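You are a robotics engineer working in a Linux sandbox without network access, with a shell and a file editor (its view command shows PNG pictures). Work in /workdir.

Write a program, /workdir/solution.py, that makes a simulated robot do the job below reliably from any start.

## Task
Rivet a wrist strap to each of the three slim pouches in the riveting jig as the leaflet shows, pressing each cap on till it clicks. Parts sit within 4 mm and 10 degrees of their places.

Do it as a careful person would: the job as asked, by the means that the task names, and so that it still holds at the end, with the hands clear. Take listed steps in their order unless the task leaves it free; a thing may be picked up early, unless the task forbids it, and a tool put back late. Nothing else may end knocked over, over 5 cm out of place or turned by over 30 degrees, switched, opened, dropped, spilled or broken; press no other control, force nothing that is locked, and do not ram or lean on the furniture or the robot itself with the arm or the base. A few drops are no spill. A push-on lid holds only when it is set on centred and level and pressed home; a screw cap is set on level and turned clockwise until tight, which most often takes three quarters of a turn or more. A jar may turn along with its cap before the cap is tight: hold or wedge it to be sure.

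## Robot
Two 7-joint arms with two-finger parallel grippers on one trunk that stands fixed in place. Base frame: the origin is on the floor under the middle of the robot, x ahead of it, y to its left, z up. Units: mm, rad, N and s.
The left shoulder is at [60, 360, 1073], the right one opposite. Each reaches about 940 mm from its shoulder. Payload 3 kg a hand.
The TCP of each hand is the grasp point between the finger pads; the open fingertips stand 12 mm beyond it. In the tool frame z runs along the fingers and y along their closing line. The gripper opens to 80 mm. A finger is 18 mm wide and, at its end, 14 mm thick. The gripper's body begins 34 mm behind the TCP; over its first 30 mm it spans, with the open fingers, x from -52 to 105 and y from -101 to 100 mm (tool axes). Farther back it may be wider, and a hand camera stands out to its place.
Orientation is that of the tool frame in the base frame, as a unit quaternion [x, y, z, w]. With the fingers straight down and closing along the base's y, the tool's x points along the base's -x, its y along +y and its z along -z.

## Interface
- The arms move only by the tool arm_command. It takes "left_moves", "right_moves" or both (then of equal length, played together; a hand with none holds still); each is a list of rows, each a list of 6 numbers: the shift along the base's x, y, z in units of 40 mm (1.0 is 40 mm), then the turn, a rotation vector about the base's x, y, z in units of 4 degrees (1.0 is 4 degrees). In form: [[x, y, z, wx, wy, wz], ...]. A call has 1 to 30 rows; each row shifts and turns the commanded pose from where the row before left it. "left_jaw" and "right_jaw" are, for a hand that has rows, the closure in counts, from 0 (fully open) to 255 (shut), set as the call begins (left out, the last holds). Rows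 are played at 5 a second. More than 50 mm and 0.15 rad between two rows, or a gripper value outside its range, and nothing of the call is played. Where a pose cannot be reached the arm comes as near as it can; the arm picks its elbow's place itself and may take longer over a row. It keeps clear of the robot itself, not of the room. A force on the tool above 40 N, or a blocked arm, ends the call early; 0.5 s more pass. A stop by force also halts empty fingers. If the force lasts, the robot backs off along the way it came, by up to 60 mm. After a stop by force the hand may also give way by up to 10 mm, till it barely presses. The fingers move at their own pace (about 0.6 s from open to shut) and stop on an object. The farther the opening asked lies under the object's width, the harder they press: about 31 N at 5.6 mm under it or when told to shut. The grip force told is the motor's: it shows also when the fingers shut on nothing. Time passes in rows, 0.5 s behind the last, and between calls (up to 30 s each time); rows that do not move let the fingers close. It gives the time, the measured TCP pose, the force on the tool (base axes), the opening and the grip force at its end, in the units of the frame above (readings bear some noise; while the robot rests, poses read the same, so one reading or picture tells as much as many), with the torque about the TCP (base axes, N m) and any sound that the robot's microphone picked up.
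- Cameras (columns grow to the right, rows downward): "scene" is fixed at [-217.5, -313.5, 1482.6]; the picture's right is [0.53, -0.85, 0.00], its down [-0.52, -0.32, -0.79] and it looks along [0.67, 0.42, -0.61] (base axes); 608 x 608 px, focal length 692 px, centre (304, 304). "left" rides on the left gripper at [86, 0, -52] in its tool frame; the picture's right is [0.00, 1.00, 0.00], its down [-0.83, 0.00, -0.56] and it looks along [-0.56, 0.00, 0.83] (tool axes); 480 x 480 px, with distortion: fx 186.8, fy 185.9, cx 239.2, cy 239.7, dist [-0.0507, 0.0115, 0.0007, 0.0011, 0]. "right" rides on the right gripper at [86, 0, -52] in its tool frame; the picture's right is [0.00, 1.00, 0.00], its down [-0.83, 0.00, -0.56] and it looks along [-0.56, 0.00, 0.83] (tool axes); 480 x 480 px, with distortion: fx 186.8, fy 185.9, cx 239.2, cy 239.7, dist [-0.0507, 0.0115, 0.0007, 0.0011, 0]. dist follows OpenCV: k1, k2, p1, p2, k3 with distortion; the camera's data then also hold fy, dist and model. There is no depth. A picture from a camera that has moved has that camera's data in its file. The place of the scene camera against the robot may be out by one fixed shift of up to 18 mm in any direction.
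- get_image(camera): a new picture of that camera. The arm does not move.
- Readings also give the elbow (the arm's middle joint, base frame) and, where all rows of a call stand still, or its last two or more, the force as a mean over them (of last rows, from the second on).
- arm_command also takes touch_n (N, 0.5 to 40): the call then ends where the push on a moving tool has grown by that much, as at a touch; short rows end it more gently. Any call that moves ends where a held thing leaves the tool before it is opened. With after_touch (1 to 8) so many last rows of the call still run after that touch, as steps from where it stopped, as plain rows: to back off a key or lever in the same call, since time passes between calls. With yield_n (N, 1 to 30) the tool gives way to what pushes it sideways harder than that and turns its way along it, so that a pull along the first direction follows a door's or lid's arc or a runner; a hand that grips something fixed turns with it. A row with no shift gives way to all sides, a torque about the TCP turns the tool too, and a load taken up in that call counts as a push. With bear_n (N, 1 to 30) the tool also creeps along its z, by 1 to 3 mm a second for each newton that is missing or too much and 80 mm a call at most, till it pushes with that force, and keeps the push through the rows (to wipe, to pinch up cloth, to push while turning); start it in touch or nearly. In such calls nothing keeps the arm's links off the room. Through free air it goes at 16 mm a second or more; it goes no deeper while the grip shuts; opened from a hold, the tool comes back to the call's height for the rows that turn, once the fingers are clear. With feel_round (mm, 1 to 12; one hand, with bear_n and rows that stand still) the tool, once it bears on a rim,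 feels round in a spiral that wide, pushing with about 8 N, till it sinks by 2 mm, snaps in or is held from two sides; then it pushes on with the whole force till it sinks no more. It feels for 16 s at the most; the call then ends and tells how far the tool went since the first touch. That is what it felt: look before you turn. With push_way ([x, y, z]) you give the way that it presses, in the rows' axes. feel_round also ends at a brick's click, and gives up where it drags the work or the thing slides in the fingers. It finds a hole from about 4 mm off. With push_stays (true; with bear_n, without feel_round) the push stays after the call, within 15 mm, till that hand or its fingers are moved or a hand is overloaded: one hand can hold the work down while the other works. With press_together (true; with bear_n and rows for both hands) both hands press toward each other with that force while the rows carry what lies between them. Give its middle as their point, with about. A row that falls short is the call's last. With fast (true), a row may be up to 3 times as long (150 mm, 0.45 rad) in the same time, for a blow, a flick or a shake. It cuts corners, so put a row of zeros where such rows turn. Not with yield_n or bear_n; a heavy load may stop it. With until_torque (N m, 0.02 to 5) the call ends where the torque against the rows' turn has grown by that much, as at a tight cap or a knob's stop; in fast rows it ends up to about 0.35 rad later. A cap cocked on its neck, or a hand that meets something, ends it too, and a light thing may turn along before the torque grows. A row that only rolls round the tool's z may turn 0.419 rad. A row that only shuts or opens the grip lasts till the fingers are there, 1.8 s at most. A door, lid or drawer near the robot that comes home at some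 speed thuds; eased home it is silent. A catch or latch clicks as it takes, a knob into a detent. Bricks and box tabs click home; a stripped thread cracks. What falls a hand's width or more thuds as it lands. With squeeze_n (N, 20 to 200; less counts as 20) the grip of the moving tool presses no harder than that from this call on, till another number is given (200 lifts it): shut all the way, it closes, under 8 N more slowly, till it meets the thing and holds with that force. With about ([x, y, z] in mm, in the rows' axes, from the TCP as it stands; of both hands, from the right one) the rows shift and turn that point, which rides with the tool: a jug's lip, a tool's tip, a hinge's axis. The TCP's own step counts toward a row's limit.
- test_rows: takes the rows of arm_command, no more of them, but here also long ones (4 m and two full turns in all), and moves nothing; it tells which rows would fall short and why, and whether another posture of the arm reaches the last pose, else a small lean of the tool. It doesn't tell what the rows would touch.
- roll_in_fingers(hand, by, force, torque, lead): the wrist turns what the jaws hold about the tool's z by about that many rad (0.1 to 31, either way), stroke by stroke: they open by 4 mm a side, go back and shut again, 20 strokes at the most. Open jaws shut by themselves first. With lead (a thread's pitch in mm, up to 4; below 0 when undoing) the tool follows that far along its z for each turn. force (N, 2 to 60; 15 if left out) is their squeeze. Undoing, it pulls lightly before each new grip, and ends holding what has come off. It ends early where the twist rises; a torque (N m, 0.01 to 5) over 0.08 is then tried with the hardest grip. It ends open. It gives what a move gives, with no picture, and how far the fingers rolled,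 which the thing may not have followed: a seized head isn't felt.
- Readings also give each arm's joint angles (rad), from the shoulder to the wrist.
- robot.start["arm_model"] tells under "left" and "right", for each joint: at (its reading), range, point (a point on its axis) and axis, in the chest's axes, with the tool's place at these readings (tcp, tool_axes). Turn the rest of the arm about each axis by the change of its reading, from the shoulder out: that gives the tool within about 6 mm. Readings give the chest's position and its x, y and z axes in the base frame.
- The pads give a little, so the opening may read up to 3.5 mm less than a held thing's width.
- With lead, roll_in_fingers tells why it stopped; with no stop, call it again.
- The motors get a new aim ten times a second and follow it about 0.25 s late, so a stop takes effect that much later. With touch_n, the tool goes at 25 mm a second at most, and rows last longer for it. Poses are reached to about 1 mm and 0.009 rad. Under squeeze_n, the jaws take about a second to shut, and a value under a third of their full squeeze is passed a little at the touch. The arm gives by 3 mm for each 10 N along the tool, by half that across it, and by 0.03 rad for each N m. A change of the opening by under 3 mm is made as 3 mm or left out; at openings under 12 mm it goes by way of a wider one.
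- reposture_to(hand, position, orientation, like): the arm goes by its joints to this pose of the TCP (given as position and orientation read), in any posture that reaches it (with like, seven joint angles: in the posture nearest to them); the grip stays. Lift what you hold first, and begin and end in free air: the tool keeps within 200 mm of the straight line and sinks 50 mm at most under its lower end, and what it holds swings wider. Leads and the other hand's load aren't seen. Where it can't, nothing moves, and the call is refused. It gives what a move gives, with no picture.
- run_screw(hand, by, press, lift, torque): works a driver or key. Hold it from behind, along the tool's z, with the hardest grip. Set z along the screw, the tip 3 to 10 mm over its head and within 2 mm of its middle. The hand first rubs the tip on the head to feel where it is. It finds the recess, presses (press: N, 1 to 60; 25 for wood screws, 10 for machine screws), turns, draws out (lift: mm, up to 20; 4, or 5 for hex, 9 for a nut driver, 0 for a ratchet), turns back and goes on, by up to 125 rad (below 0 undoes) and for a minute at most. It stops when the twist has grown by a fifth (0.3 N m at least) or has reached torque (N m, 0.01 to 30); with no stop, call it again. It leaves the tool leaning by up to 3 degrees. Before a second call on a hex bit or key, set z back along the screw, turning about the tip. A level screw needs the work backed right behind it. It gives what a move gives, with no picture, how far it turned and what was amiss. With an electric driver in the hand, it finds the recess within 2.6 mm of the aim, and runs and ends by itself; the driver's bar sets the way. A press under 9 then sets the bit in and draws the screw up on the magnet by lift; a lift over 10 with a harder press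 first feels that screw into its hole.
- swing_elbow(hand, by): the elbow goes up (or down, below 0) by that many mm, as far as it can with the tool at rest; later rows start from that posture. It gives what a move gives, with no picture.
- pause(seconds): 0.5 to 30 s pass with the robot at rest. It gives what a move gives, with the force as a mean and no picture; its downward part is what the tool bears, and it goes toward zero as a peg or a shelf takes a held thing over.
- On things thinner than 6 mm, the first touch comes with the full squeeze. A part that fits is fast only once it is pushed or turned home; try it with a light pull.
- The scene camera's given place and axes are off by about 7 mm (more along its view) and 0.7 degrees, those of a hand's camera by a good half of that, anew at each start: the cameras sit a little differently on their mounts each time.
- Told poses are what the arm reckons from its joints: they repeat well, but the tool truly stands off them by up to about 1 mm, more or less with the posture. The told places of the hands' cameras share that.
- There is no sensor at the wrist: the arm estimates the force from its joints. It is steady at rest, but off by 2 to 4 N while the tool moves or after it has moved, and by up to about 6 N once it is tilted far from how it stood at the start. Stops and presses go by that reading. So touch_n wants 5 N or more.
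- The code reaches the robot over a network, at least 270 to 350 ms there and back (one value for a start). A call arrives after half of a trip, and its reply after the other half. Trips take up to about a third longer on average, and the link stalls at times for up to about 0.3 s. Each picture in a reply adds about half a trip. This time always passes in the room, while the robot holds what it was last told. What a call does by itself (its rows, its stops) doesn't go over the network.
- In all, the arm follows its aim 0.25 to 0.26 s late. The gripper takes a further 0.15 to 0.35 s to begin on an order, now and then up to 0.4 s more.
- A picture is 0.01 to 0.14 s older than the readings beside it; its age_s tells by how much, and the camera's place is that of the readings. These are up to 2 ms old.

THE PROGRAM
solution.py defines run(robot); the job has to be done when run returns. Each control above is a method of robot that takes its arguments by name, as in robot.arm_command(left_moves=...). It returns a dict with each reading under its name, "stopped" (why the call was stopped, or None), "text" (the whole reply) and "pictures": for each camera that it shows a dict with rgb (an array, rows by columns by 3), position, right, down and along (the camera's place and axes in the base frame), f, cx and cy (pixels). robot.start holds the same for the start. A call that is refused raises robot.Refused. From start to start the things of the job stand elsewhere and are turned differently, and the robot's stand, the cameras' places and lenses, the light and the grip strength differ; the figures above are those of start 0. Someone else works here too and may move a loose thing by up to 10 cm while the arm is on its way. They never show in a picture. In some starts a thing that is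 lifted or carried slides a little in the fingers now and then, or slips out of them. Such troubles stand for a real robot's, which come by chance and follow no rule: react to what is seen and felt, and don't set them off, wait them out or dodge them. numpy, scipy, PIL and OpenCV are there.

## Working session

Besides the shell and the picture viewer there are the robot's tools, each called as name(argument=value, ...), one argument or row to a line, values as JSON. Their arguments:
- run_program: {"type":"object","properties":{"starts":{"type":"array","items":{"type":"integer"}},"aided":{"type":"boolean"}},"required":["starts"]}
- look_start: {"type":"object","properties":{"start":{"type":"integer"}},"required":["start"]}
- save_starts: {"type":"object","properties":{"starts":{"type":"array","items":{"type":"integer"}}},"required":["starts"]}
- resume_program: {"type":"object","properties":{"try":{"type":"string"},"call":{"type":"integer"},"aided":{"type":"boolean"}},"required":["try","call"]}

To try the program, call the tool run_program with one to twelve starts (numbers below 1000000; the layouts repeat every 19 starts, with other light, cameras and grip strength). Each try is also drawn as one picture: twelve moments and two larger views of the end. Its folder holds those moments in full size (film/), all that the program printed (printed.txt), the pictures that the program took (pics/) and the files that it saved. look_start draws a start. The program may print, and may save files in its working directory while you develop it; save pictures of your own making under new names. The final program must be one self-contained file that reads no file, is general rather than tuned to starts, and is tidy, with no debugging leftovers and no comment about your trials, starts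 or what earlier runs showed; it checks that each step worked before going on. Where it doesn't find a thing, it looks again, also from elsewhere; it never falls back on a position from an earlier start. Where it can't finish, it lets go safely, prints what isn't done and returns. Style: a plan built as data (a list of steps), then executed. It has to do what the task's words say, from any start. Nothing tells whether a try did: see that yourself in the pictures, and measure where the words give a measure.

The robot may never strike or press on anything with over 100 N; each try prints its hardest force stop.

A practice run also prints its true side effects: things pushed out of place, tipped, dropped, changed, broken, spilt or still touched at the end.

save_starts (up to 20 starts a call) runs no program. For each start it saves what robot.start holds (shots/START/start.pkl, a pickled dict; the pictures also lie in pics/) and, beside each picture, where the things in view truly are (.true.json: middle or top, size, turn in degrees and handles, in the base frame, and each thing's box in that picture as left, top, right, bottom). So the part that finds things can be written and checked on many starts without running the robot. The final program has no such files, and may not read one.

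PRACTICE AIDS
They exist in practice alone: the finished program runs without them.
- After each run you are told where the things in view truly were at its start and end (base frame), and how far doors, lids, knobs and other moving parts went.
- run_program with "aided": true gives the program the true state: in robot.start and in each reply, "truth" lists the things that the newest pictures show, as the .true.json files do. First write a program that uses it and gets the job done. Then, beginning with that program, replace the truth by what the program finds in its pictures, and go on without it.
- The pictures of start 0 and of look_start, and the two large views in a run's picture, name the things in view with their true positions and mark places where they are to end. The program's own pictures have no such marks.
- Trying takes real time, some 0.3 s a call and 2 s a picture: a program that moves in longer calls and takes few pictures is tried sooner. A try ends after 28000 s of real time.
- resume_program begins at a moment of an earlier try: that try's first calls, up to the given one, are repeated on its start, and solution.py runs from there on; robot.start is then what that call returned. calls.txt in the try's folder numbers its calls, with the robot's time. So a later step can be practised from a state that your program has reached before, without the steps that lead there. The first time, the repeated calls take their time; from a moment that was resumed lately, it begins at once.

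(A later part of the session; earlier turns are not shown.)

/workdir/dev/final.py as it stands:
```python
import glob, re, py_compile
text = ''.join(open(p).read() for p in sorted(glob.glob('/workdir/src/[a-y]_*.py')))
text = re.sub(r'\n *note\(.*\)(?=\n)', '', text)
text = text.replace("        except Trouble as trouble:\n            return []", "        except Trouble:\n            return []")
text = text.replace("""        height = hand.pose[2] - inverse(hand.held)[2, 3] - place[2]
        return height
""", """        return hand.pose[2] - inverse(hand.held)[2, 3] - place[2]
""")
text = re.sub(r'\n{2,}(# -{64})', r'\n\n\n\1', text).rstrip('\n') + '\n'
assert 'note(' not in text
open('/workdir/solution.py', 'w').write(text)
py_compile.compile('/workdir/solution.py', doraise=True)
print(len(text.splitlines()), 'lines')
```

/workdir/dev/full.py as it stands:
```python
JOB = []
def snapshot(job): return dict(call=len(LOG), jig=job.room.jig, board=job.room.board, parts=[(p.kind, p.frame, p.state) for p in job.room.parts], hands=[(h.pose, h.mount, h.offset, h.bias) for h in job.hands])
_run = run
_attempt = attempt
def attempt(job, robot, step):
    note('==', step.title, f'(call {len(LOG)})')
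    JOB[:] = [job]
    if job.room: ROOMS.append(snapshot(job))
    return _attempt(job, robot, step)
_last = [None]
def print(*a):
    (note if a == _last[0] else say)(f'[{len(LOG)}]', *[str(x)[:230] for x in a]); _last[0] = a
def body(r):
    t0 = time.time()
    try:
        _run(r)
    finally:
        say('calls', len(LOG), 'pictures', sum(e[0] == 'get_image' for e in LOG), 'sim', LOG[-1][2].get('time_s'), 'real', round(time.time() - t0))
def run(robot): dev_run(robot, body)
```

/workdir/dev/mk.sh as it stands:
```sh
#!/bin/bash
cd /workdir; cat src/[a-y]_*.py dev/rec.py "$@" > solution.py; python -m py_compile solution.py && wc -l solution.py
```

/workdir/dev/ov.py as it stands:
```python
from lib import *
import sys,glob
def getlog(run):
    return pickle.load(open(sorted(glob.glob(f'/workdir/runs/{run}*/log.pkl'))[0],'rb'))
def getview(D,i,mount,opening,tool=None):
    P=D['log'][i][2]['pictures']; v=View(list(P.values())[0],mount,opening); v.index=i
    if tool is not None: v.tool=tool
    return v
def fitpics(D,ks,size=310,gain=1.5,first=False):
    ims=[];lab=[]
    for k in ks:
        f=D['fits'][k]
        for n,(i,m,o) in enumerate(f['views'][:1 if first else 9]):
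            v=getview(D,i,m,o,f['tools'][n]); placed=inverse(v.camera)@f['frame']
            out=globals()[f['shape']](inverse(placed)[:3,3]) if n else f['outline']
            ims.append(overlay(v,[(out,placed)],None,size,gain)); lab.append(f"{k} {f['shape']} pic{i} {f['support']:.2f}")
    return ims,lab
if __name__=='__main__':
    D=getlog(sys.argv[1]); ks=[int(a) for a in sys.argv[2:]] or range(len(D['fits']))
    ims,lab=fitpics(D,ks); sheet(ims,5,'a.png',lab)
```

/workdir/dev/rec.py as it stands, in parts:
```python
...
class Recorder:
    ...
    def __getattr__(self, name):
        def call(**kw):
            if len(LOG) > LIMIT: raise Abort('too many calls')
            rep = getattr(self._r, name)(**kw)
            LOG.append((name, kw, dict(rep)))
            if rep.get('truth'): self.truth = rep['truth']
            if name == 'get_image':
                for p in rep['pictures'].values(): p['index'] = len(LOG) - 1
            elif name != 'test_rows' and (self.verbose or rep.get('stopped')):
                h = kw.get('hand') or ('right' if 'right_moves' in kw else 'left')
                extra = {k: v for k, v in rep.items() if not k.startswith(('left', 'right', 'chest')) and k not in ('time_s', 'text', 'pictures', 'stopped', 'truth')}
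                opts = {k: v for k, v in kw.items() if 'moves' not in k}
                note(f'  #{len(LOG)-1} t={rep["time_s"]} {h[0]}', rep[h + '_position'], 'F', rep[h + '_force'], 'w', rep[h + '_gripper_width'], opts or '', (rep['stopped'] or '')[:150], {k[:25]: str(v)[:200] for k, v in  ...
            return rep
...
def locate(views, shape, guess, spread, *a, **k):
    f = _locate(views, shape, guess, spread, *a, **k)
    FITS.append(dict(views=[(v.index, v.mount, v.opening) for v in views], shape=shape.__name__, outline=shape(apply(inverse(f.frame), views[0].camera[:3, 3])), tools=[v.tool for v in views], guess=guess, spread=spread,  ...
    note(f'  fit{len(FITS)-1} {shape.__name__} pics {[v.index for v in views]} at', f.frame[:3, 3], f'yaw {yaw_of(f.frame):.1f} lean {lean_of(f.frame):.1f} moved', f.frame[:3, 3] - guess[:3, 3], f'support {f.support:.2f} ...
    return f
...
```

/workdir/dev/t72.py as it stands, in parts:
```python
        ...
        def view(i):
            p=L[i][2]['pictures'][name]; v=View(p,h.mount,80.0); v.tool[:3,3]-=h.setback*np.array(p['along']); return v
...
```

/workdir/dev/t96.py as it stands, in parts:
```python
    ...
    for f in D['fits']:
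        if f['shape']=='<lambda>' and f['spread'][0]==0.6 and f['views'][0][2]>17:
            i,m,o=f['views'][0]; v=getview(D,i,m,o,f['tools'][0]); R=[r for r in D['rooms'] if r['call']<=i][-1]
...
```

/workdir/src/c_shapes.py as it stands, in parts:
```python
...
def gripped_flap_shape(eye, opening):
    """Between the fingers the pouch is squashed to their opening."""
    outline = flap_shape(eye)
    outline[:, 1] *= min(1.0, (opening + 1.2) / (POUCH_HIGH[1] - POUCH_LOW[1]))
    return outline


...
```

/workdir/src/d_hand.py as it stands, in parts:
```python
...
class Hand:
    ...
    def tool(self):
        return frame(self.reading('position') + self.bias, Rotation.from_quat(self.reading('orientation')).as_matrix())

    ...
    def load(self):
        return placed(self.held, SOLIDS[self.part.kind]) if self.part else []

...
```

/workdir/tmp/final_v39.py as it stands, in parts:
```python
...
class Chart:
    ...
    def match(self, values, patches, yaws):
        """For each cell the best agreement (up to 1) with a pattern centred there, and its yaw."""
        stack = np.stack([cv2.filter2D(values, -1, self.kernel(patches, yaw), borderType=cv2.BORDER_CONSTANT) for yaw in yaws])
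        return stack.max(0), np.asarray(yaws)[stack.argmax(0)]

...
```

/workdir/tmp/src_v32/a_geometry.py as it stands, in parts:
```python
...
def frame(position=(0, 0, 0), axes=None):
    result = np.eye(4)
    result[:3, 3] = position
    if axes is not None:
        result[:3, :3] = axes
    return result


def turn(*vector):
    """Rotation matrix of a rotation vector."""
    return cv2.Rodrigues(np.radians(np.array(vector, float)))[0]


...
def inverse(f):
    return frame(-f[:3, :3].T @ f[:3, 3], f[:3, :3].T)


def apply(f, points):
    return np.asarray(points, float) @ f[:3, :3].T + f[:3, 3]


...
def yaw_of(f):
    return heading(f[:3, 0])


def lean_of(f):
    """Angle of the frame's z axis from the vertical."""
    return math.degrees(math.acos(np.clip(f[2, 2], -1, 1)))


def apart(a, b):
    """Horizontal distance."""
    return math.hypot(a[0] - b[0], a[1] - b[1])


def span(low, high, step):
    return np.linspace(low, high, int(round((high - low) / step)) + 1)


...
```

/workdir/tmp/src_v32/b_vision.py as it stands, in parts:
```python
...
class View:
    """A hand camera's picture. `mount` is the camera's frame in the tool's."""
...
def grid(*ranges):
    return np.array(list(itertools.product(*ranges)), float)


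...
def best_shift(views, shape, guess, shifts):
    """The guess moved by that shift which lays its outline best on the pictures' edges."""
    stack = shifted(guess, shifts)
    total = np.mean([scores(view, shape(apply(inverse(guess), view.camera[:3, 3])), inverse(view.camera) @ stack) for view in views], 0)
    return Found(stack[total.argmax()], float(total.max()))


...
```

View /workdir/tmp/a.png

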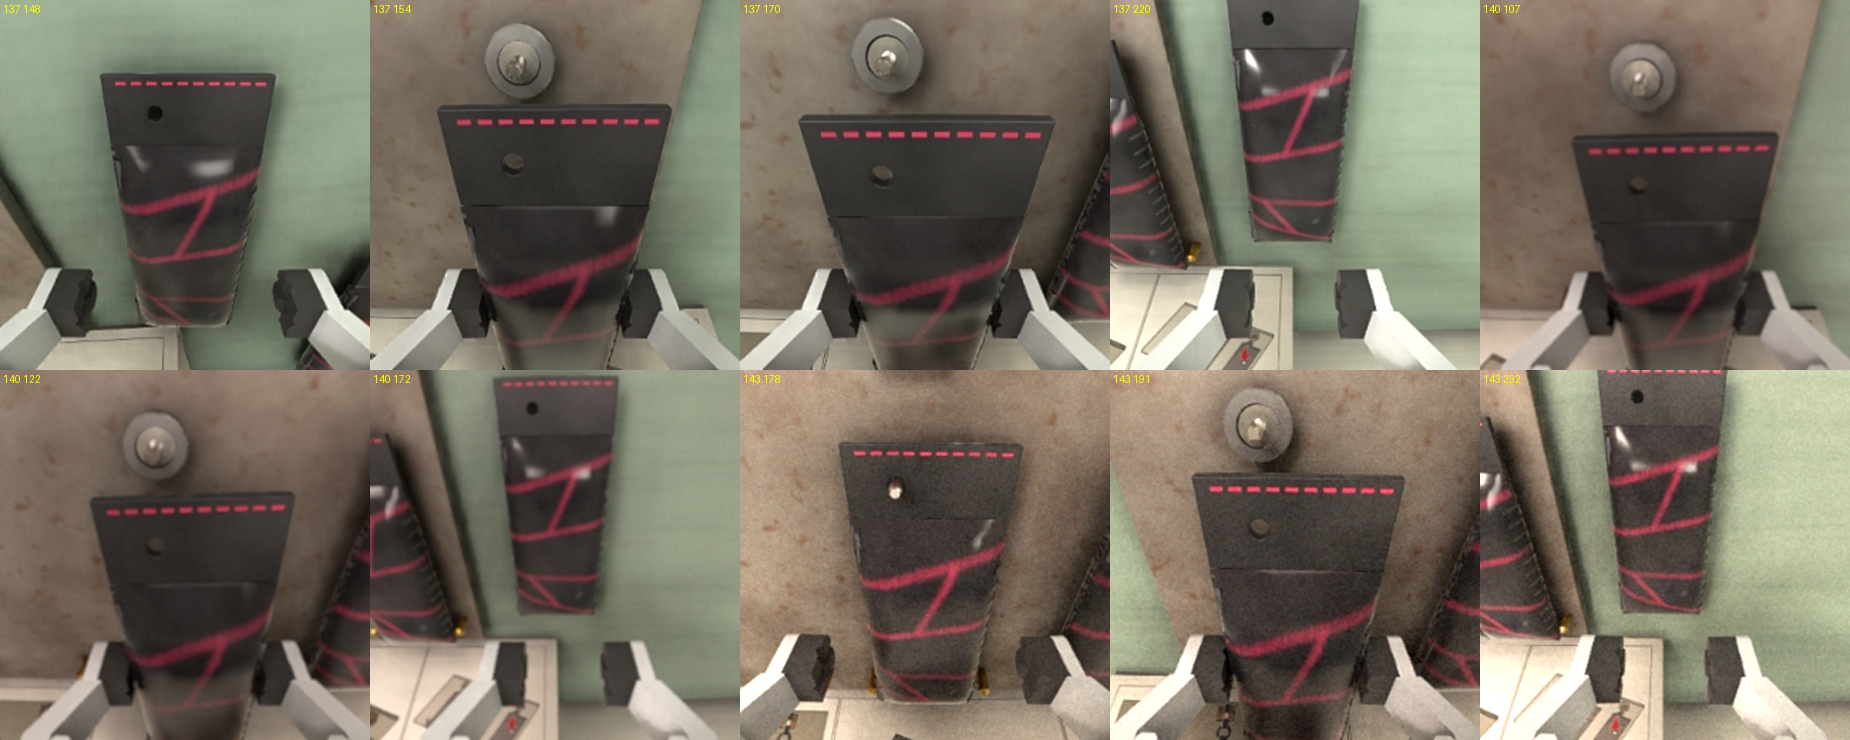

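```bash
cd /workdir/dev && grep -n "def gripped_flap_shape" -B32 -A8 ../src/c_shapes.py; sed -n 1,19p ../src/b_vision.py; python - <<'E'
from ov import *
D=getlog('040_start144')
for i in list(range(173,187))+list(range(193,206)):
    name,a,r=D['log'][i][:3]
    if 'left_position' not in r: continue
    ts=[t for t in r.get('truth') or [] if 'pouch' in t['name']]
    p=np.array(r['left_position']); t=min(ts,key=lambda t:apart(t['centre'],p),default=None)
    if t: 
        T=frame(p,Rotation.from_quat(r['left_orientation']).as_matrix())
        print(i,name[:3],apply(inverse(T),t['centre']).round(1),t['yaw'],t.get('tilt'))
E
cat $(ls /workdir/runs/039_start137/pics/*.json | tail -1)
```

```text
130-    return silhouette(((6.15, 5.2), *CAP_PROFILE[2:]), eye)
131-
132-
133-def gripped_cap_shape(eye):
134-    """Over the dark tab the whole cap stands out."""
135-    outline = silhouette(CAP_PROFILE, eye)
136-    outline[:, 6] = BRIGHTER
137-    return outline
138-
139-
140-def two_faced(shape):
141-    """A pouch's back is the mirror image of its face."""
142-    def either(eye):
143-        if eye[2] > POUCH_HIGH[2] / 2:
144-            return shape(eye)
145-        outline = shape(eye * (1, 1, -1) + (0, 0, POUCH_HIGH[2])) * (1, 1, -1, -1, -1, 1, 1)
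146-        outline[:, 2] += POUCH_HIGH[2]
147-        return outline
148-    return either
149-
150-
151-@two_faced
152-def flap_shape(eye):
153-    (x, right, _), (_, left, _) = POUCH_LOW, POUCH_HIGH
154-    edges = polyline([(11, left), (x, left), (x, right), (11, right)], FLAP_TOP, DARKER, 2.5)
155-    stitches = [polyline([(-10.5, y + 1), (-10.5, y - 1)], FLAP_TOP, BRIGHTER, 2) for y in span(-10.6, 34.4, 5)]
156-    stitches += [polyline([(-9.4, y - 1), (-9.4, y + 1)], FLAP_TOP, BRIGHTER, 2) for y in span(-10.6, 34.4, 5)]
157-    edges = skirted(edges, eye, FLAP_TOP - FLAP_LOW)
158-    edges[:, 6] = ANY
159-    return np.vstack([edges, circle((0, 0, FLAP_TOP), 2.9, ANY, 28), *stitches])
160-
161-
162:def gripped_flap_shape(eye, opening):
163-    """Between the fingers the pouch is squashed to their opening."""
164-    outline = flap_shape(eye)
165-    outline[:, 1] *= min(1.0, (opening + 1.2) / (POUCH_HIGH[1] - POUCH_LOW[1]))
166-    return outline
167-
168-
169-@two_faced
170-def pouch_shape(eye):
# ---------------------------------------------------------------- pictures

NOMINAL_MOUNT = frame((86.3, 0, -52.0), turn(0, -34.2, 0) @ turn(0, 0, 90))
FINGERTIP = 12.0
FINGER_HULLS = (
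    [(x, y, z) for y in (-0.3, 14.6) for x, z in ((9.3, 9.9), (4, 12.3), (-6, 12.3), (-9.3, 8), (-9.3, -6), (9.3, -6))],
    [(x, y, z) for x in (-10.5, 10.5) for y, z in ((7.5, -5), (17, -5), (14, -40), (34, -28))],
)
HAND_BODY = (11.0, 0.0, -34.0)
BLUR = 1.1


class View:
    """A hand camera's picture. `mount` is the camera's frame in the tool's."""

    def __init__(self, picture, mount, opening):
        u, _, vt = np.linalg.svd(np.stack([picture['right'], picture['down'], picture['along']], 1))
        self.tool = frame(picture['position'], u @ vt) @ inverse(NOMINAL_MOUNT)
        self.mount = mount
173 arm [-7.2 -1.3  3.6] 52.0 0
174 arm [-7.5  0.1  3.9] 52.0 0
175 arm [-8.2 -0.3  3.6] 52.0 0
176 arm [-26.1  -0.2   5.2] 116.0 4
177 arm [-26.7   0.2   5.2] 175.0 4
178 arm [-25.9  -0.3   4.6] 180.0 4
180 arm [-26.8  -0.4   4.9] 180.0 4
181 arm [-26.7   0.3   5.5] -180.0 4
182 arm [-26.6   0.1   5.2] -180.0 4
183 arm [-25.8   0.5   3.4] -180.0 0
184 arm [-26.9   0.    3.1] -180.0 0
185 arm [-26.9  -0.2  27.8] -180.0 0
186 arm [-2.6  1.2 87.5] -180.0 0
193 arm [10.8  0.1  4.7] -180.0 0
194 arm [10.9  0.   4.7] -180.0 0
195 arm [11.3  0.1  4.4] -180.0 0
196 arm [12.1  0.   4.7] -90.0 0
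197 arm [11.2  0.5  4.5] -15.0 0
198 arm [11.3 -0.4  4.7] 0.0 0
200 arm [11.1 -0.2  4.5] 0.0 0
201 arm [11.5  0.1  4.1] 0.0 3
202 arm [11.5  0.1  3.9] 0.0 3
203 arm [11.8  0.3  3.5] 0.0 0
204 arm [12.1 -0.3  3.3] 0.0 0
205 arm [12.5 -0.6 28.1] 0.0 0
{"position": [335.3, -30.9, 847.6], "right": [-0.0005, 1.0, 0.0008], "down": [0.8242, 0.0001, 0.5663], "along": [0.5663, 0.0009, -0.8242], "f": 186.8, "cx": 239.2, "cy": 239.7, "fy": 185.9, "dist": [-0.0507, 0.0115, 0.0007, 0.0011, 0], "model": "radial", "age_s": 0.027}
```

```bash
cd /workdir/dev && cat > t113.py <<'E'
from ov import *
import json
from PIL import Image
def pics(s,run='039'):
    d=f'/workdir/runs/{run}_start{s}'
    looks=[int(l.split()[0]) for l in open(d+'/calls.txt') if 'get_image' in l]
    ps=[p for p in sorted(glob.glob(d+'/pics/*.png')) if not p.split('/')[-1].startswith('000')]
    out={}
    for c,p in zip(looks,ps):
        P=json.load(open(p[:-3]+'json')); P['rgb']=np.array(Image.open(p).convert('RGB')); P['hand']=p[:-4].split('_')[-1]; out[c]=P
    return out
if __name__=='__main__':
  np.set_printoptions(precision=1,suppress=True,linewidth=200)
  for s,calls in ((137,(154,170,230)),(140,(107,122,182)),(143,(172,191,242))):
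    D=getlog(f'040_start{s}')
    PP=pics(s)
    mount=[f['views'][0][1] for f in D['fits'] if f['shape']=='<lambda>' and 'left' in D['log'][f['views'][0][0]][2]['pictures']][0]
    for c in [c for c in PP if c>=calls[0]-1][:22]:
        P=PP[c]
        if P['hand']!='left': continue
        v=View(P,mount,45.5)
        if not 785<v.tool[2,3]<805: continue
        guess=v.tool@frame((55,-10.95,15),turn(0,180,0))
        shape=lambda eye: gripped_flap_shape(eye,45.5)
        g=best_shift([v],shape,guess,grid(span(-20,20,1),span(-2,2,1),[0])).frame
        f=locate([v],shape,g,(3,1,3,1,3,1.5),2); f=locate([v],shape,f.frame,(3,1,3,1,3,1.5))
        if f.support>0.55:
            h=inverse(v.tool)@f.frame
            print(s,c,'held',h[:3,3],'pitch',round(math.degrees(math.asin(f.frame[2,0])),1),'roll',round(math.degrees(math.asin(f.frame[2,1])),1),'yaw',round(yaw_of(f.frame),1),'sup',round(f.support,2), '<-- failed' if c==calls[1] else '')
E
python t113.py
```

```text
137 154 held [55.4 -9.7 14.6] pitch -0.6 roll -0.2 yaw 0.1 sup 0.96 
137 170 held [56.  -9.3  9.9] pitch -5.3 roll 0.4 yaw -0.3 sup 0.9 <-- failed
137 230 held [55.  -9.4 14.6] pitch -0.4 roll 0.1 yaw 0.2 sup 0.89 
137 244 held [54.9 -9.9 14.3] pitch -0.9 roll 0.6 yaw 0.7 sup 0.88 
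140 107 held [ 53.4 -10.2  14.4] pitch -0.4 roll -0.0 yaw 1.1 sup 0.89 
140 122 held [ 55.  -10.7  16.2] pitch -0.6 roll 0.9 yaw 1.7 sup 0.86 <-- failed
140 182 held [ 54.  -10.7  15.3] pitch -0.2 roll 0.5 yaw 1.0 sup 0.93 
140 196 held [ 53.6 -10.4  16.3] pitch -0.2 roll 0.4 yaw 0.5 sup 0.89 
143 172 held [55.  -9.9 16. ] pitch -0.3 roll 0.9 yaw 1.4 sup 0.81 
143 191 held [54.2 -8.5 16.7] pitch 0.4 roll 1.8 yaw 0.5 sup 0.79 <-- failed
143 242 held [55.3 -9.8 15.9] pitch -1.0 roll 1.2 yaw 1.0 sup 0.88 
```

```bash
cd /workdir/dev && cat > t114.py <<'E'
from ov import *
np.set_printoptions(precision=1,suppress=True,linewidth=200)
# jumps of a held part in the tool's frame, from the truth of aided runs
tot={}
for p in sorted(glob.glob('/workdir/runs/0[1-4]*_*')):
    try: D=pickle.load(open(p+'/log.pkl','rb'))
    except Exception: continue
    if not D['log'][0][2].get('truth'): continue
    last={}
    for i,e in enumerate(D['log']):
        r=e[2]
        if 'left_position' not in r or not r.get('truth'): continue
        for h in ('left','right'):
            if r[h+'_grip_force']<5 or r[h+'_gripper_width']<1.5: last.pop(h,None); continue
            T=frame(r[h+'_position'],Rotation.from_quat(r[h+'_orientation']).as_matrix())
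            w=r[h+'_gripper_width']; kind='pouch' if w>35 else 'tab' if w>14 else 'cap' if w>10.8 else 'post'
            ts=[t for t in r['truth'] if kind in t['name'] and 'size' in t]
            t=min(ts,key=lambda t:np.linalg.norm(np.array(t['centre'])-T[:3,3]),default=None)
            if t is None or np.linalg.norm(np.array(t['centre'])-T[:3,3])>60: continue
            rel=apply(inverse(T),t['centre'])
            if h not in last: tot[kind]=tot.get(kind,0)+1
            elif last[h][0]==kind and np.linalg.norm(rel-last[h][1])>3.2 and not r['stopped'] and T[2,3]>780:
                print(p.split('/')[-1],i,kind,(rel-last[h][1]),'tilt',last[h][2],'->',t['tilt'])
            last[h]=(kind,rel,t['tilt'])
print(tot)
E
timeout 550 python t114.py | tail -45
```

```text
028_start89 207 pouch [-15.1  -0.6   1.1] tilt 0 -> 5
028_start89 779 tab [ 0.2 -0.8  7.8] tilt 5 -> 14
030_start6 263 pouch [3.3 0.5 0. ] tilt 76 -> 78
032_start81 629 tab [-2.4 -1.7  6.6] tilt 6 -> 2
032_start81 643 tab [ 3.5  0.3 -4.5] tilt 3 -> 4
032_start81 666 tab [ 3.9  1.1 -5.4] tilt 0 -> 2
032_start81 669 tab [ 4.8  2.6 -5. ] tilt 3 -> 2
032_start81 678 tab [ 3.5  2.8 -5.7] tilt 3 -> 1
040_start144 176 pouch [-17.9   0.1   1.6] tilt 0 -> 4
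{'cap': 206, 'post': 379, 'pouch': 315, 'tab': 657}
```

```bash
cd /workdir && cat > solution.py <<'E'
import numpy as np
def show(r):
    print({k: r[k] for k in ('left_position', 'left_orientation', 'left_force', 'left_gripper_width') if k in r}, r.get('stopped'))
    for t in r.get('truth') or []:
        if ('pouch' in t['name'] or 'post' in t['name']): print('   ', t)
def run(robot):
    show(robot.start)
    r = robot.get_image(camera='left'); show(r)
    r = robot.get_image(camera='scene')
E
sed -n 120,132p runs/039_start140/calls.txt; sed -n 190,204p runs/039_start143/calls.txt
```

```text
120 225.1 s arm_command
121 226.7 s arm_command
122 227.1 s get_image
123 228.7 s arm_command
124 230.1 s arm_command
125 233.3 s arm_command
126 235.2 s arm_command
127 236.6 s arm_command
128 237.6 s arm_command
129 240.6 s arm_command
130 242.4 s arm_command
131 243.7 s arm_command
132 244.7 s arm_command
190 364.6 s arm_command
191 365.0 s get_image
192 366.7 s arm_command
193 368.2 s arm_command
194 370.1 s arm_command
195 371.2 s arm_command
196 372.4 s arm_command
197 374.5 s arm_command
198 375.6 s arm_command
199 376.9 s arm_command
200 379.1 s arm_command
201 380.2 s arm_command
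202 381.4 s arm_command
203 383.6 s arm_command
204 384.7 s arm_command
```

resume_program(
  try="039_start140",
  call=126,
  aided=true,
)

```text
start 140: the program ran to its end; ended at 236 s after 2 calls; force stops 0; side effects: riv pouch2 is still touched; picture: runs/041_start140/film.png
truly, at the start (base frame, mm): rivet post middle [592.0, -141.0, 747.0], turned 173.0 degrees; slim pouch middle [504.0, 277.0, 751.0], turned -175.0 degrees; short strap tab middle [491.0, -219.0, 763.0], turned 178.0 degrees; rivet post middle [533.0, -121.0, 747.0], turned 120.0 degrees; slim pouch middle [427.0, 499.0, 751.0], turned 111.0 degrees; short strap tab middle [489.0, -269.0, 763.0], turned 178.0 degrees; rivet post middle [572.0, -245.0, 756.0], turned -145.0 degrees; slim pouch middle [640.0, 518.0, 751.0], turned 151.0 degrees; short strap tab middle [487.0, -319.0, 763.0], turned 178.0 degrees; rivet cap middle [609.0, -223.0, 763.0], turned -92.0 degrees; rivet cap middle [607.0, -273.0, 763.0], turned -92.0 degrees; rivet cap middle [606.0, -323.0, 763.0], turned -92.0 degrees; strap leaflet middle [685.0, 65.0, 888.0], turned -90.0 degrees; riveting jig middle [515.0, 65.0, 754.0], turned -90.0 degrees; rivet board middle [545.0, -271.0, 751.0], turned -92.0 degrees; short wrist strap middle [398.0, -316.0, 751.0]
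truly, at the end (base frame, mm): rivet post middle [470.0, -30.0, 764.0], turned 130.0 degrees; slim pouch middle [533.0, 170.0, 761.0], turned 180.0 degrees; short strap tab middle [491.0, -219.0, 763.0], turned 178.0 degrees; rivet post middle [470.0, 160.0, 764.0], turned 125.0 degrees; slim pouch middle [427.0, 499.0, 751.0], turned 111.0 degrees; short strap tab middle [489.0, -269.0, 763.0], turned 178.0 degrees; slim pouch middle [533.0, 75.0, 767.0], turned 179.0 degrees; short strap tab middle [487.0, -319.0, 763.0], turned 178.0 degrees; rivet cap middle [609.0, -223.0, 763.0], turned -92.0 degrees; rivet cap middle [607.0, -273.0, 763.0], turned -92.0 degrees; rivet cap middle [606.0, -323.0, 763.0], turned -92.0 degrees; riveting jig middle [515.0, 65.0, 754.0], turned -90.0 degrees; strap leaflet middle [685.0, 65.0, 888.0], turned -90.0 degrees; short wrist strap middle [401.0, -216.0, 751.0]; rivet board middle [545.0, -271.0, 751.0], turned -92.0 degrees; short wrist strap middle [398.0, -316.0, 751.0]
{'left_position': [525.6, 75.6, 772.5], 'left_orientation': [0.017, 1.0, 0.0, -0.001], 'left_force': [0.5, 3.4, -1.8], 'left_gripper_width': 45.9} stopped in row 6 (left hand): the force on the tool changed by as much as was asked; the commanded pose now lies on the row's line, as far along as the tool got
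    {'name': 'rivet post', 'centre': [470.0, -30.0, 764.0], 'size': [12.0, 12.0, 15.0], 'yaw': 130.0, 'tilt': 0, 'foot_top_z': [756.0, 771.0]}
    {'name': 'slim pouch', 'centre': [533.0, 170.0, 761.0], 'size': [151.0, 56.0, 22.0], 'yaw': 180.0, 'tilt': 0, 'foot_top_z': [750.0, 772.0]}
    {'name': 'rivet post', 'centre': [470.0, 160.0, 764.0], 'size': [12.0, 12.0, 15.0], 'yaw': 125.0, 'tilt': 0, 'foot_top_z': [756.0, 771.0]}
    {'name': 'slim pouch', 'centre': [427.0, 499.0, 751.0], 'size': [151.0, 56.0, 22.0], 'yaw': 111.0, 'tilt': 0, 'foot_top_z': [740.0, 762.0]}
    {'name': 'rivet post', 'centre': [469.0, 65.0, 764.0], 'size': [12.0, 12.0, 15.0], 'yaw': -140.0, 'tilt': 1, 'foot_top_z': [756.0, 771.0]}
    {'name': 'slim pouch', 'centre': [533.0, 75.0, 767.0], 'size': [151.0, 56.0, 22.0], 'yaw': 179.0, 'tilt': 6, 'foot_top_z': [748.0, 786.0]}
{} None
    {'name': 'rivet post', 'centre': [470.0, -30.0, 764.0], 'size': [12.0, 12.0, 15.0], 'yaw': 130.0, 'tilt': 0, 'foot_top_z': [756.0, 771.0]}
    {'name': 'slim pouch', 'centre': [533.0, 170.0, 761.0], 'size': [151.0, 56.0, 22.0], 'yaw': 180.0, 'tilt': 0, 'foot_top_z': [750.0, 772.0]}
    {'name': 'rivet post', 'centre': [470.0, 160.0, 764.0], 'size': [12.0, 12.0, 15.0], 'yaw': 125.0, 'tilt': 0, 'foot_top_z': [756.0, 771.0]}
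    {'name': 'slim pouch', 'centre': [427.0, 499.0, 751.0], 'size': [151.0, 56.0, 22.0], 'yaw': 111.0, 'tilt': 0, 'foot_top_z': [740.0, 762.0]}
    {'name': 'rivet post', 'centre': [469.0, 65.0, 764.0], 'size': [12.0, 12.0, 15.0], 'yaw': -140.0, 'tilt': 0, 'foot_top_z': [756.0, 771.0]}
    {'name': 'slim pouch', 'centre': [533.0, 75.0, 767.0], 'size': [151.0, 56.0, 22.0], 'yaw': 179.0, 'tilt': 6, 'foot_top_z': [748.0, 786.0]}
```

```bash
cd /workdir && cp tmp/final_v39.py solution.py && python - <<'E'
import glob,re,collections
C=collections.defaultdict(list)
for p in sorted(glob.glob('runs/0[234]*_*/notes.txt')):
    cur=[];k=None
    for l in open(p):
        m=re.match(r'height (\w+) (\S+)',l)
        if m: k=m[1]; cur.append(float(m[2]))
        elif cur and (l.startswith('==') or l.startswith('  fit')):
            C[k].append((p.split('/')[1],cur)); cur=[]
for k,v in C.items():
    print(k,len(v),sorted(collections.Counter(len(c) for _,c in v).items()))
for r,c in C['pouch']:
    if len(c)>1: print(r,c)
E
```

```text
post 345 [(1, 272), (2, 27), (3, 21), (5, 14), (7, 7), (10, 4)]
pouch 299 [(1, 161), (2, 85), (3, 11), (4, 4), (5, 3), (6, 3), (7, 1), (8, 9), (10, 4), (11, 2), (12, 2), (16, 1), (17, 1), (19, 1), (20, 2), (23, 2), (30, 7)]
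tab 223 [(1, 155), (2, 48), (3, 1), (4, 1), (5, 1), (6, 1), (7, 2), (10, 9), (11, 3), (16, 1), (17, 1)]
cap 229 [(1, 127), (2, 49), (3, 3), (5, 7), (8, 1), (10, 15), (11, 6), (17, 7), (26, 6), (30, 8)]
020_start42 [7.6, 7.5]
020_start42 [6.3, 6.0]
020_start42 [7.2, 7.5]
020_start42 [10.9, 10.9]
020_start42 [7.9, 7.8]
020_start42 [8.3, 8.2]
020_start45 [10.7, 10.6]
020_start45 [9.2, 9.1]
020_start45 [9.0, 9.1]
020_start45 [10.5, 10.7]
020_start45 [10.1, 10.5]
020_start45 [9.1, 9.3]
020_start45 [9.5, 9.5]
020_start45 [8.9, 9.0]
020_start45 [8.6, 8.8]
020_start45 [11.2, 11.0]
020_start45 [9.8, 10.1]
020_start45 [8.9, 8.7]
020_start45 [9.8, 9.8]
020_start45 [8.0, 7.9]
020_start45 [9.1, 8.7]
020_start45 [10.6, 12.5]
020_start45 [7.6, 7.2]
020_start45 [8.7, 8.8]
020_start45 [10.1, 10.2]
020_start45 [8.4, 8.4]
020_start45 [9.2, 8.7]
020_start45 [10.2, 10.3]
020_start45 [8.7, 12.3]
020_start45 [8.4, 8.4]
020_start53 [11.5, 0.3]
020_start53 [11.2, 11.9]
020_start53 [9.2, 0.8]
022_start40 [-0.0, -0.0]
022_start40 [0.4, 0.4]
022_start40 [-0.3, -0.3]
022_start42 [-0.5, -0.5]
022_start42 [-0.6, -0.6]
022_start42 [9.9, 9.9, 9.9, 10.2, 10.2, 10.2, 0.4, 0.4]
022_start45 [0.3, 0.3]
022_start45 [-0.1, -0.1]
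022_start45 [10.9, 10.9, 10.9, 0.1, 0.1]
022_start53 [5.2, 2.1, 2.1, 9.5, 9.5, 9.5, 9.0, 9.0, 9.0, 5.9, 1.3]
022_start53 [-0.6, -0.6]
023_start58 [-0.0, -0.0]
023_start58 [-0.2, -0.2]
023_start58 [-0.0, -0.0]
023_start62 [10.9, 10.9, 10.9, 10.9, 10.9, 10.9, -0.8, -0.8]
023_start62 [10.8, 10.8, 10.8, 0.0, 0.0]
023_start62 [10.5, 10.5, 10.5, 10.2, 10.2, 10.2, -0.9, -0.9]
023_start63 [-0.5, -0.5]
023_start66 [2.8, 1.9]
023_start66 [11.8, 11.8, 11.8, 11.5, 11.5, 11.5, 0.5, 0.5]
023_start66 [11.8, 11.8, 11.8, 11.8, 11.8, 11.8, 0.2, 0.2]
023_start67 [-0.5, -0.5]
023_start67 [-0.5, -0.5]
023_start67 [0.2, 0.2]
023_start68 [-0.4, -0.4]
023_start68 [-0.4, -0.4]
023_start70 [0.4, 0.4]
023_start70 [0.0, 0.0]
023_start70 [9.5, 9.5, 9.5, 6.6, 6.5, 6.5, 5.2, 0.9]
023_start71 [-0.4, -0.4]
023_start71 [10.3, 10.3, 10.3, 10.1, 10.1, 10.1, 10.0, 10.0, 10.0, 9.8, 9.8, 9.8, 10.0, 10.0, 10.0, 9.7, 9.7, 9.7, 8.8, 8.8, 8.8, 2.5, -0.7]
023_start71 [-0.3, -0.3]
023_start72 [-0.5, -0.5]
023_start72 [10.6, 10.6, 10.6, 0.1, 0.1]
023_start72 [0.0, 0.0]
023_start73 [-0.2, -0.2]
023_start73 [-0.4, -0.4]
023_start73 [-0.3, -0.3]
023_start74 [6.1, 5.7, 5.7, 5.7, 5.7, 5.7, 5.8, 5.9, 5.9, 5.3, 5.3, 5.3, 6.3, 6.3, 6.3, 5.0, 5.1, 5.1, 5.3, 5.2, 5.2, 6.0, 5.4, 5.4, 4.9, 5.1, 5.1, 6.0, 5.8, 5.8]
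023_start74 [-0.3, -0.3]
023_start74 [10.9, 10.9, 10.9, 10.2, 10.2, 10.2, 9.9, 9.9, 9.9, 9.5, 9.5, 9.5, 9.5, 9.5, 9.5, 8.2, 8.2, 8.2, 8.2, 8.2, 8.2, 7.8, 7.8, 7.8, 5.4, 5.5, 5.5, 5.7, 5.7, 5.7]
023_start74 [9.3, 9.3, 9.3, 9.3, 9.3, 9.3, 9.6, 9.6, 9.6, 9.2, 9.2, 9.2, 9.0, 9.0, 9.0, 8.3, 8.3, 8.3, 9.4, 9.4, 9.4, 1.7, 1.7]
023_start74 [2.3, 2.3, 2.3, 5.9, 4.1, 4.1, 3.5, 3.7, 3.7, 11.8, 11.8, 11.8, 8.1, 8.1, 8.1, 8.1, 8.1, 8.1, 11.0, 11.0, 11.0, 7.8, 7.8, 7.8, 11.5, 11.5, 11.5, 11.0, 11.0, 11.0]
023_start74 [11.7, 11.7, 11.7, 11.8, 11.8, 11.8, 11.9, 11.9, 11.9, 11.7, 11.7, 11.7, 11.8, 11.8, 11.8, 11.8, 11.8, 11.8, 12.1, 12.1, 12.1, 11.7, 11.7, 11.7, 11.6, 11.6, 11.6, 12.0, 12.0, 12.0]
023_start74 [11.3, 11.3, 11.3, 10.6, 10.6, 10.6, 11.5, 11.5, 11.5, 11.6, 11.6, 11.6, 10.4, 10.4, 10.4, 11.5, 11.5, 11.5, 11.7, 11.7, 11.7, 11.3, 11.3, 11.3, 11.4, 11.4, 11.4, 4.6, 3.8, 3.8]
023_start74 [-0.4, -0.4]
023_start75 [11.2, 11.2, 11.2, 11.2, 11.2, 11.2, 0.4, 0.4]
023_start75 [10.5, 10.5, 10.5, 9.4, 9.4, 9.4, 9.1, 9.1, 9.1, 9.3, 9.3, 9.3, 9.3, 9.3, 9.3, 9.3, 9.3, 9.3, 8.9, 8.9, 8.9, 8.0, 8.0, 8.0, 8.2, 8.2, 8.2, 8.3, 8.3, 8.3]
023_start75 [6.7, 2.4, 2.4, 2.5, 2.4, 2.4, 14.1, 14.1, 14.1, 13.7, 13.7, 13.7, 2.2, 2.1, 2.1, 3.1, 2.1, 2.1, 13.2, 13.2, 13.2, 3.7, 2.0, 2.0, 13.5, 13.5, 13.5, 13.7, 13.7, 13.7]
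023_start75 [11.4, 11.4, 11.4, 11.0, 11.0, 11.0, 1.3, 1.3]
023_start75 [-0.5, -0.5]
025_start63 [10.8, 10.8, 10.5, 10.3, 10.5, 10.3, 10.4, -1.0]
025_start63 [10.0, 10.3, -0.9]
025_start68 [10.6, 10.7, -0.4]
025_start76 [5.5, 5.5, 5.4, 0.4]
025_start76 [5.8, 5.5, 6.0, 5.8, 5.8, 5.8, 5.6, 5.9, 5.8, 5.8, 5.6, 5.5, 5.5, 5.4, 5.8, 5.7, 5.3, 5.2, 5.7, 5.6]
025_start76 [6.8, 5.4, 5.6, 5.3, 5.3, 5.4, 5.3, 5.3, 5.5, 5.3, 5.4, 5.3, 5.4, 5.4, 5.4, 5.4, 5.2, 5.2, 5.4, 5.3]
025_start76 [11.0, 10.2, 9.2, 5.4, 5.5, 5.6, 5.6, 5.4, 5.4, 5.7, 5.6, 5.7, 5.6, 5.2, 5.2, 6.1, 5.6]
025_start76 [7.8, 6.2, 5.7, 5.6, 5.6, 5.4, 5.4, 5.5, 5.5, 5.5, 5.5, 5.7, 5.6, 5.5, 5.4, 5.5, 5.4, 5.4, 5.3]
025_start77 [8.3, 7.4, 1.9]
025_start77 [4.3, 0.6]
025_start77 [10.0, -0.5]
025_start80 [4.9, 1.6]
027_start81 [10.7, -0.8]
027_start81 [11.3, -0.1]
027_start82 [5.5, 5.2, 1.8]
027_start83 [9.0, 8.6, 3.3, -0.1]
027_start84 [10.5, 1.4]
027_start86 [9.9, 9.2, -0.0]
028_start88 [20.2, 21.1, 21.1, 20.9, 20.6, 21.5, 21.7, 21.2, 21.2, 21.2]
028_start89 [10.4, 10.5, 10.2, 9.6, 9.8, -0.2]
028_start90 [6.4, 4.4]
028_start90 [7.0, 2.0]
028_start91 [7.3, 5.6, 3.6, 0.1]
029_start100 [14.6, 14.6, 14.2, 14.1, 13.7, 13.7, 13.4, 13.3, 12.3, 5.5, 4.3]
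029_start102 [4.7, 0.0]
029_start103 [10.1, 0.4]
029_start107 [9.4, -0.5]
029_start107 [9.8, 0.5]
029_start110 [10.6, 10.4, -0.3]
029_start111 [10.6, 0.5]
029_start111 [9.4, 2.1]
032_start76 [8.4, 8.2, 7.9, 3.3, 10.1, 5.4, 2.1]
032_start76 [5.7, 3.7, 4.0, 3.9, 3.7, 3.8, 3.8, 3.7, 3.9, 3.9, 3.7, 3.7, 3.9, 3.9, 3.6, -0.7]
032_start81 [14.1, 13.6, 13.6, 13.4, 13.2, 13.0]
032_start85 [5.0, 4.8, 4.0, 0.3]
032_start85 [5.9, 5.7]
032_start85 [9.1, -1.6]
032_start88 [19.6, 20.8, 20.3, 20.1, 20.6, 20.3, 19.9, 20.9, 20.5, 20.7]
032_start88 [18.7, 20.5, 20.1, 20.3, 19.9, 19.8, 19.4, 20.3, 19.7, 20.4]
035_start112 [3.3, -1.1]
035_start114 [11.5, 11.5, 1.4]
035_start114 [9.6, -1.2]
035_start115 [14.8, 15.1, 14.5, 14.7, 3.8, 3.4, 14.5, 14.4, 14.4, 14.3, 3.6, 3.2]
035_start115 [8.5, 3.7, -0.3]
035_start116 [9.9, 0.2]
035_start121 [5.4, 4.0, 4.5, 4.4, 4.0, -0.2]
036_start124 [13.4, 13.5, 13.6, 12.9, 4.2, 3.5, 13.5, 13.6, 13.5, 11.8, 4.9, 2.6]
036_start126 [5.1, 5.1, 5.1, 5.1, 4.9, 4.9, 5.5, 5.4, 4.7, -0.2]
036_start132 [8.5, 2.3]
036_start132 [11.0, 0.7]
036_start133 [11.7, 11.4, 0.1]
036_start134 [10.0, 9.7, -0.1]
040_start137 [10.4, 0.5]
040_start140 [10.1, 9.8, 0.8]
```

```bash
cd /workdir/dev && ./mk.sh dev/full.py >/dev/null && cat > t115.py <<'E'
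from ov import *
from multiprocessing import Pool
np.set_printoptions(precision=1,suppress=True,linewidth=200)
def check(view,guess):
    shape=lambda eye: gripped_flap_shape(eye,view.opening)
    start=best_shift([view],shape,guess,span(-30,30,1)[:,None]*guess[:3,0]).frame
    found=locate([view],shape,start,(3,1,3,1,3,1.5),2,(3,3,2,2,1.5,1.5))
    return found.support,*apply(inverse(guess),found.frame[:3,3]),lean_of(inverse(guess)@found.frame)
def one(p):
    try: D=pickle.load(open(p+'/log.pkl','rb'))
    except Exception: return []
    out=[]
    for f in D['fits']:
        if f['shape']=='<lambda>' and tuple(f['spread'])[:3]==(2,1,0.7):
            i,m,o=f['views'][0]; v=getview(D,i,m,o,f['tools'][0])
            out.append((p.split('/')[-1],i,round(f['support'],2),check(v,f['guess'])))
    return out
if __name__=='__main__':
    with Pool(2) as P: R=sum(P.map(one,sorted(glob.glob('/workdir/runs/02[5-9]_*')+glob.glob('/workdir/runs/0[34]*_*'))),[])
    A=np.array([r[3] for r in R]); print(len(A)); np.set_printoptions(precision=2); print(np.percentile(A,[0,2,10,50,90,98,100],axis=0))
    for r in R:
        s,x,y,z,l=r[3]
        if s<0.65 or abs(x)>3.5 or l>2.6: print(r[0],r[1],r[2],np.round(r[3],2))
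E
python t115.py
```

```text
215
[[  0.47 -19.7   -0.29  -3.94   0.1 ]
 [  0.55  -0.6    0.61  -2.04   0.2 ]
 [  0.79  -0.22   0.89  -0.81   0.42]
 [  0.87   0.28   1.58  -0.21   0.96]
 [  0.92   0.82   2.41   0.52   1.67]
 [  0.94   3.8    2.61   3.16   4.35]
 [  0.96  26.65   2.8    4.46   7.6 ]]
025_start76 103 0.82 [ 0.55 26.65  1.71  0.5   2.95]
025_start76 434 0.54 [ 0.65 -0.34 -0.29 -0.2   7.6 ]
025_start80 259 0.96 [0.93 0.49 1.69 2.75 4.17]
027_start84 210 0.85 [ 0.9   2.2   1.42 -3.11  4.44]
028_start90 212 0.61 [ 0.92 -0.28  1.57  4.46  5.03]
028_start90 236 0.77 [ 0.92 -0.09  1.12  2.6   3.38]
028_start92 223 0.49 [ 0.91 -0.09  1.55  4.34  4.3 ]
029_start101 352 0.92 [0.49 3.75 2.03 0.15 0.26]
029_start106 157 0.87 [ 0.5   4.24  2.07 -0.79  0.42]
029_start106 176 0.9 [ 0.9  -0.59  1.57  1.93  2.86]
032_start76 151 0.56 [ 0.47  0.11  0.29 -0.12  6.19]
035_start112 243 0.92 [0.88 0.59 2.   3.19 4.11]
035_start115 207 0.87 [ 0.55  3.59  2.05 -0.52  0.38]
035_start117 126 0.88 [0.55 4.1  2.1  0.   0.66]
035_start121 162 0.62 [ 0.94 -0.16  1.45  3.8   4.25]
036_start124 163 0.85 [ 0.49  3.82  2.25 -0.15  0.8 ]
036_start128 168 0.76 [ 0.89 -0.11  1.73  3.54  3.82]
036_start135 219 0.63 [ 0.82 -0.19  1.62  3.1   3.09]
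040_start144 179 0.2 [ 0.96 18.26  1.78  3.09  4.37]
040_start144 199 0.3 [  0.55 -19.7    1.68  -0.08   1.72]
```

```bash
cd /workdir && python dev/final.py && diff solution.py tmp/final_v39.py && echo same; wc solution.py; ls src dev | head -200 | tr '\n' ' '
```

```text
2083 lines
same
  2083  13247 103698 solution.py
dev: base.py cal4.pkl caps.py cl.py data.py dl.py dv.py dv2.py e1.py e2.py e3.py e30.py e31.py e32.py e33.py e4.py e40.py e41.py e50.py e51.py e52.py e53.py e54.py e55.py e56.py e57.py e58.py ed.py ed24.py ed25.py ed26.py ed27.py ex.py final.py flip.py full.py geo.py inject.py lay.py lib.py mk.sh mkcaps.py mkcaps2.py mkdrops.py mkres.py mkset.py nt.sh ov.py posts.py pouches.py rec.py resume.py s1.py s2.py sv.py t1.py t10.py t100.py t101.py t102.py t103.py t104.py t105.py t106.py t107.py t108.py t109.py t11.py t110.py t111.py t112.py t113.py t114.py t115.py t12.py t13.py t14.py t15.py t16.py t17.py t18.py t19.py t2.py t20.py t21.py t22.py t23.py t24.py t25.py t26.py t27.py t28.py t29.py t3.py t30.py t31.py t32.py t33.py t34.py t35.py t36.py t37.py t38.py t39.py t4.py t40.py t41.py t42.py t43.py t44.py t45.py t46.py t47.py t48.py t49.py t5.py t50.py t51.py t52.py t6.py t60.py t61.py t62.py t63.py t64.py t65.py t66.py t67.py t68.py t69.py t7.py t70.py t71.py t72.py t73.py t74.py t75.py t76.py t77.py t78.py t79.py t8.py t80.py t81.py t82.py t83.py t84.py t85.py t86.py t87.py t9.py t90.py t91.py t92.py t93.py t94.py t95.py t96.py t97.py t98.py t99.py tr.py tr2.py view.py x1.py x2.py x3.py x4.py xc.py  src: a_geometry.py b_vision.py c_shapes.py d_hand.py e_room.py f_finding.py g_grips.py h_job.py y_plan.py 
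```

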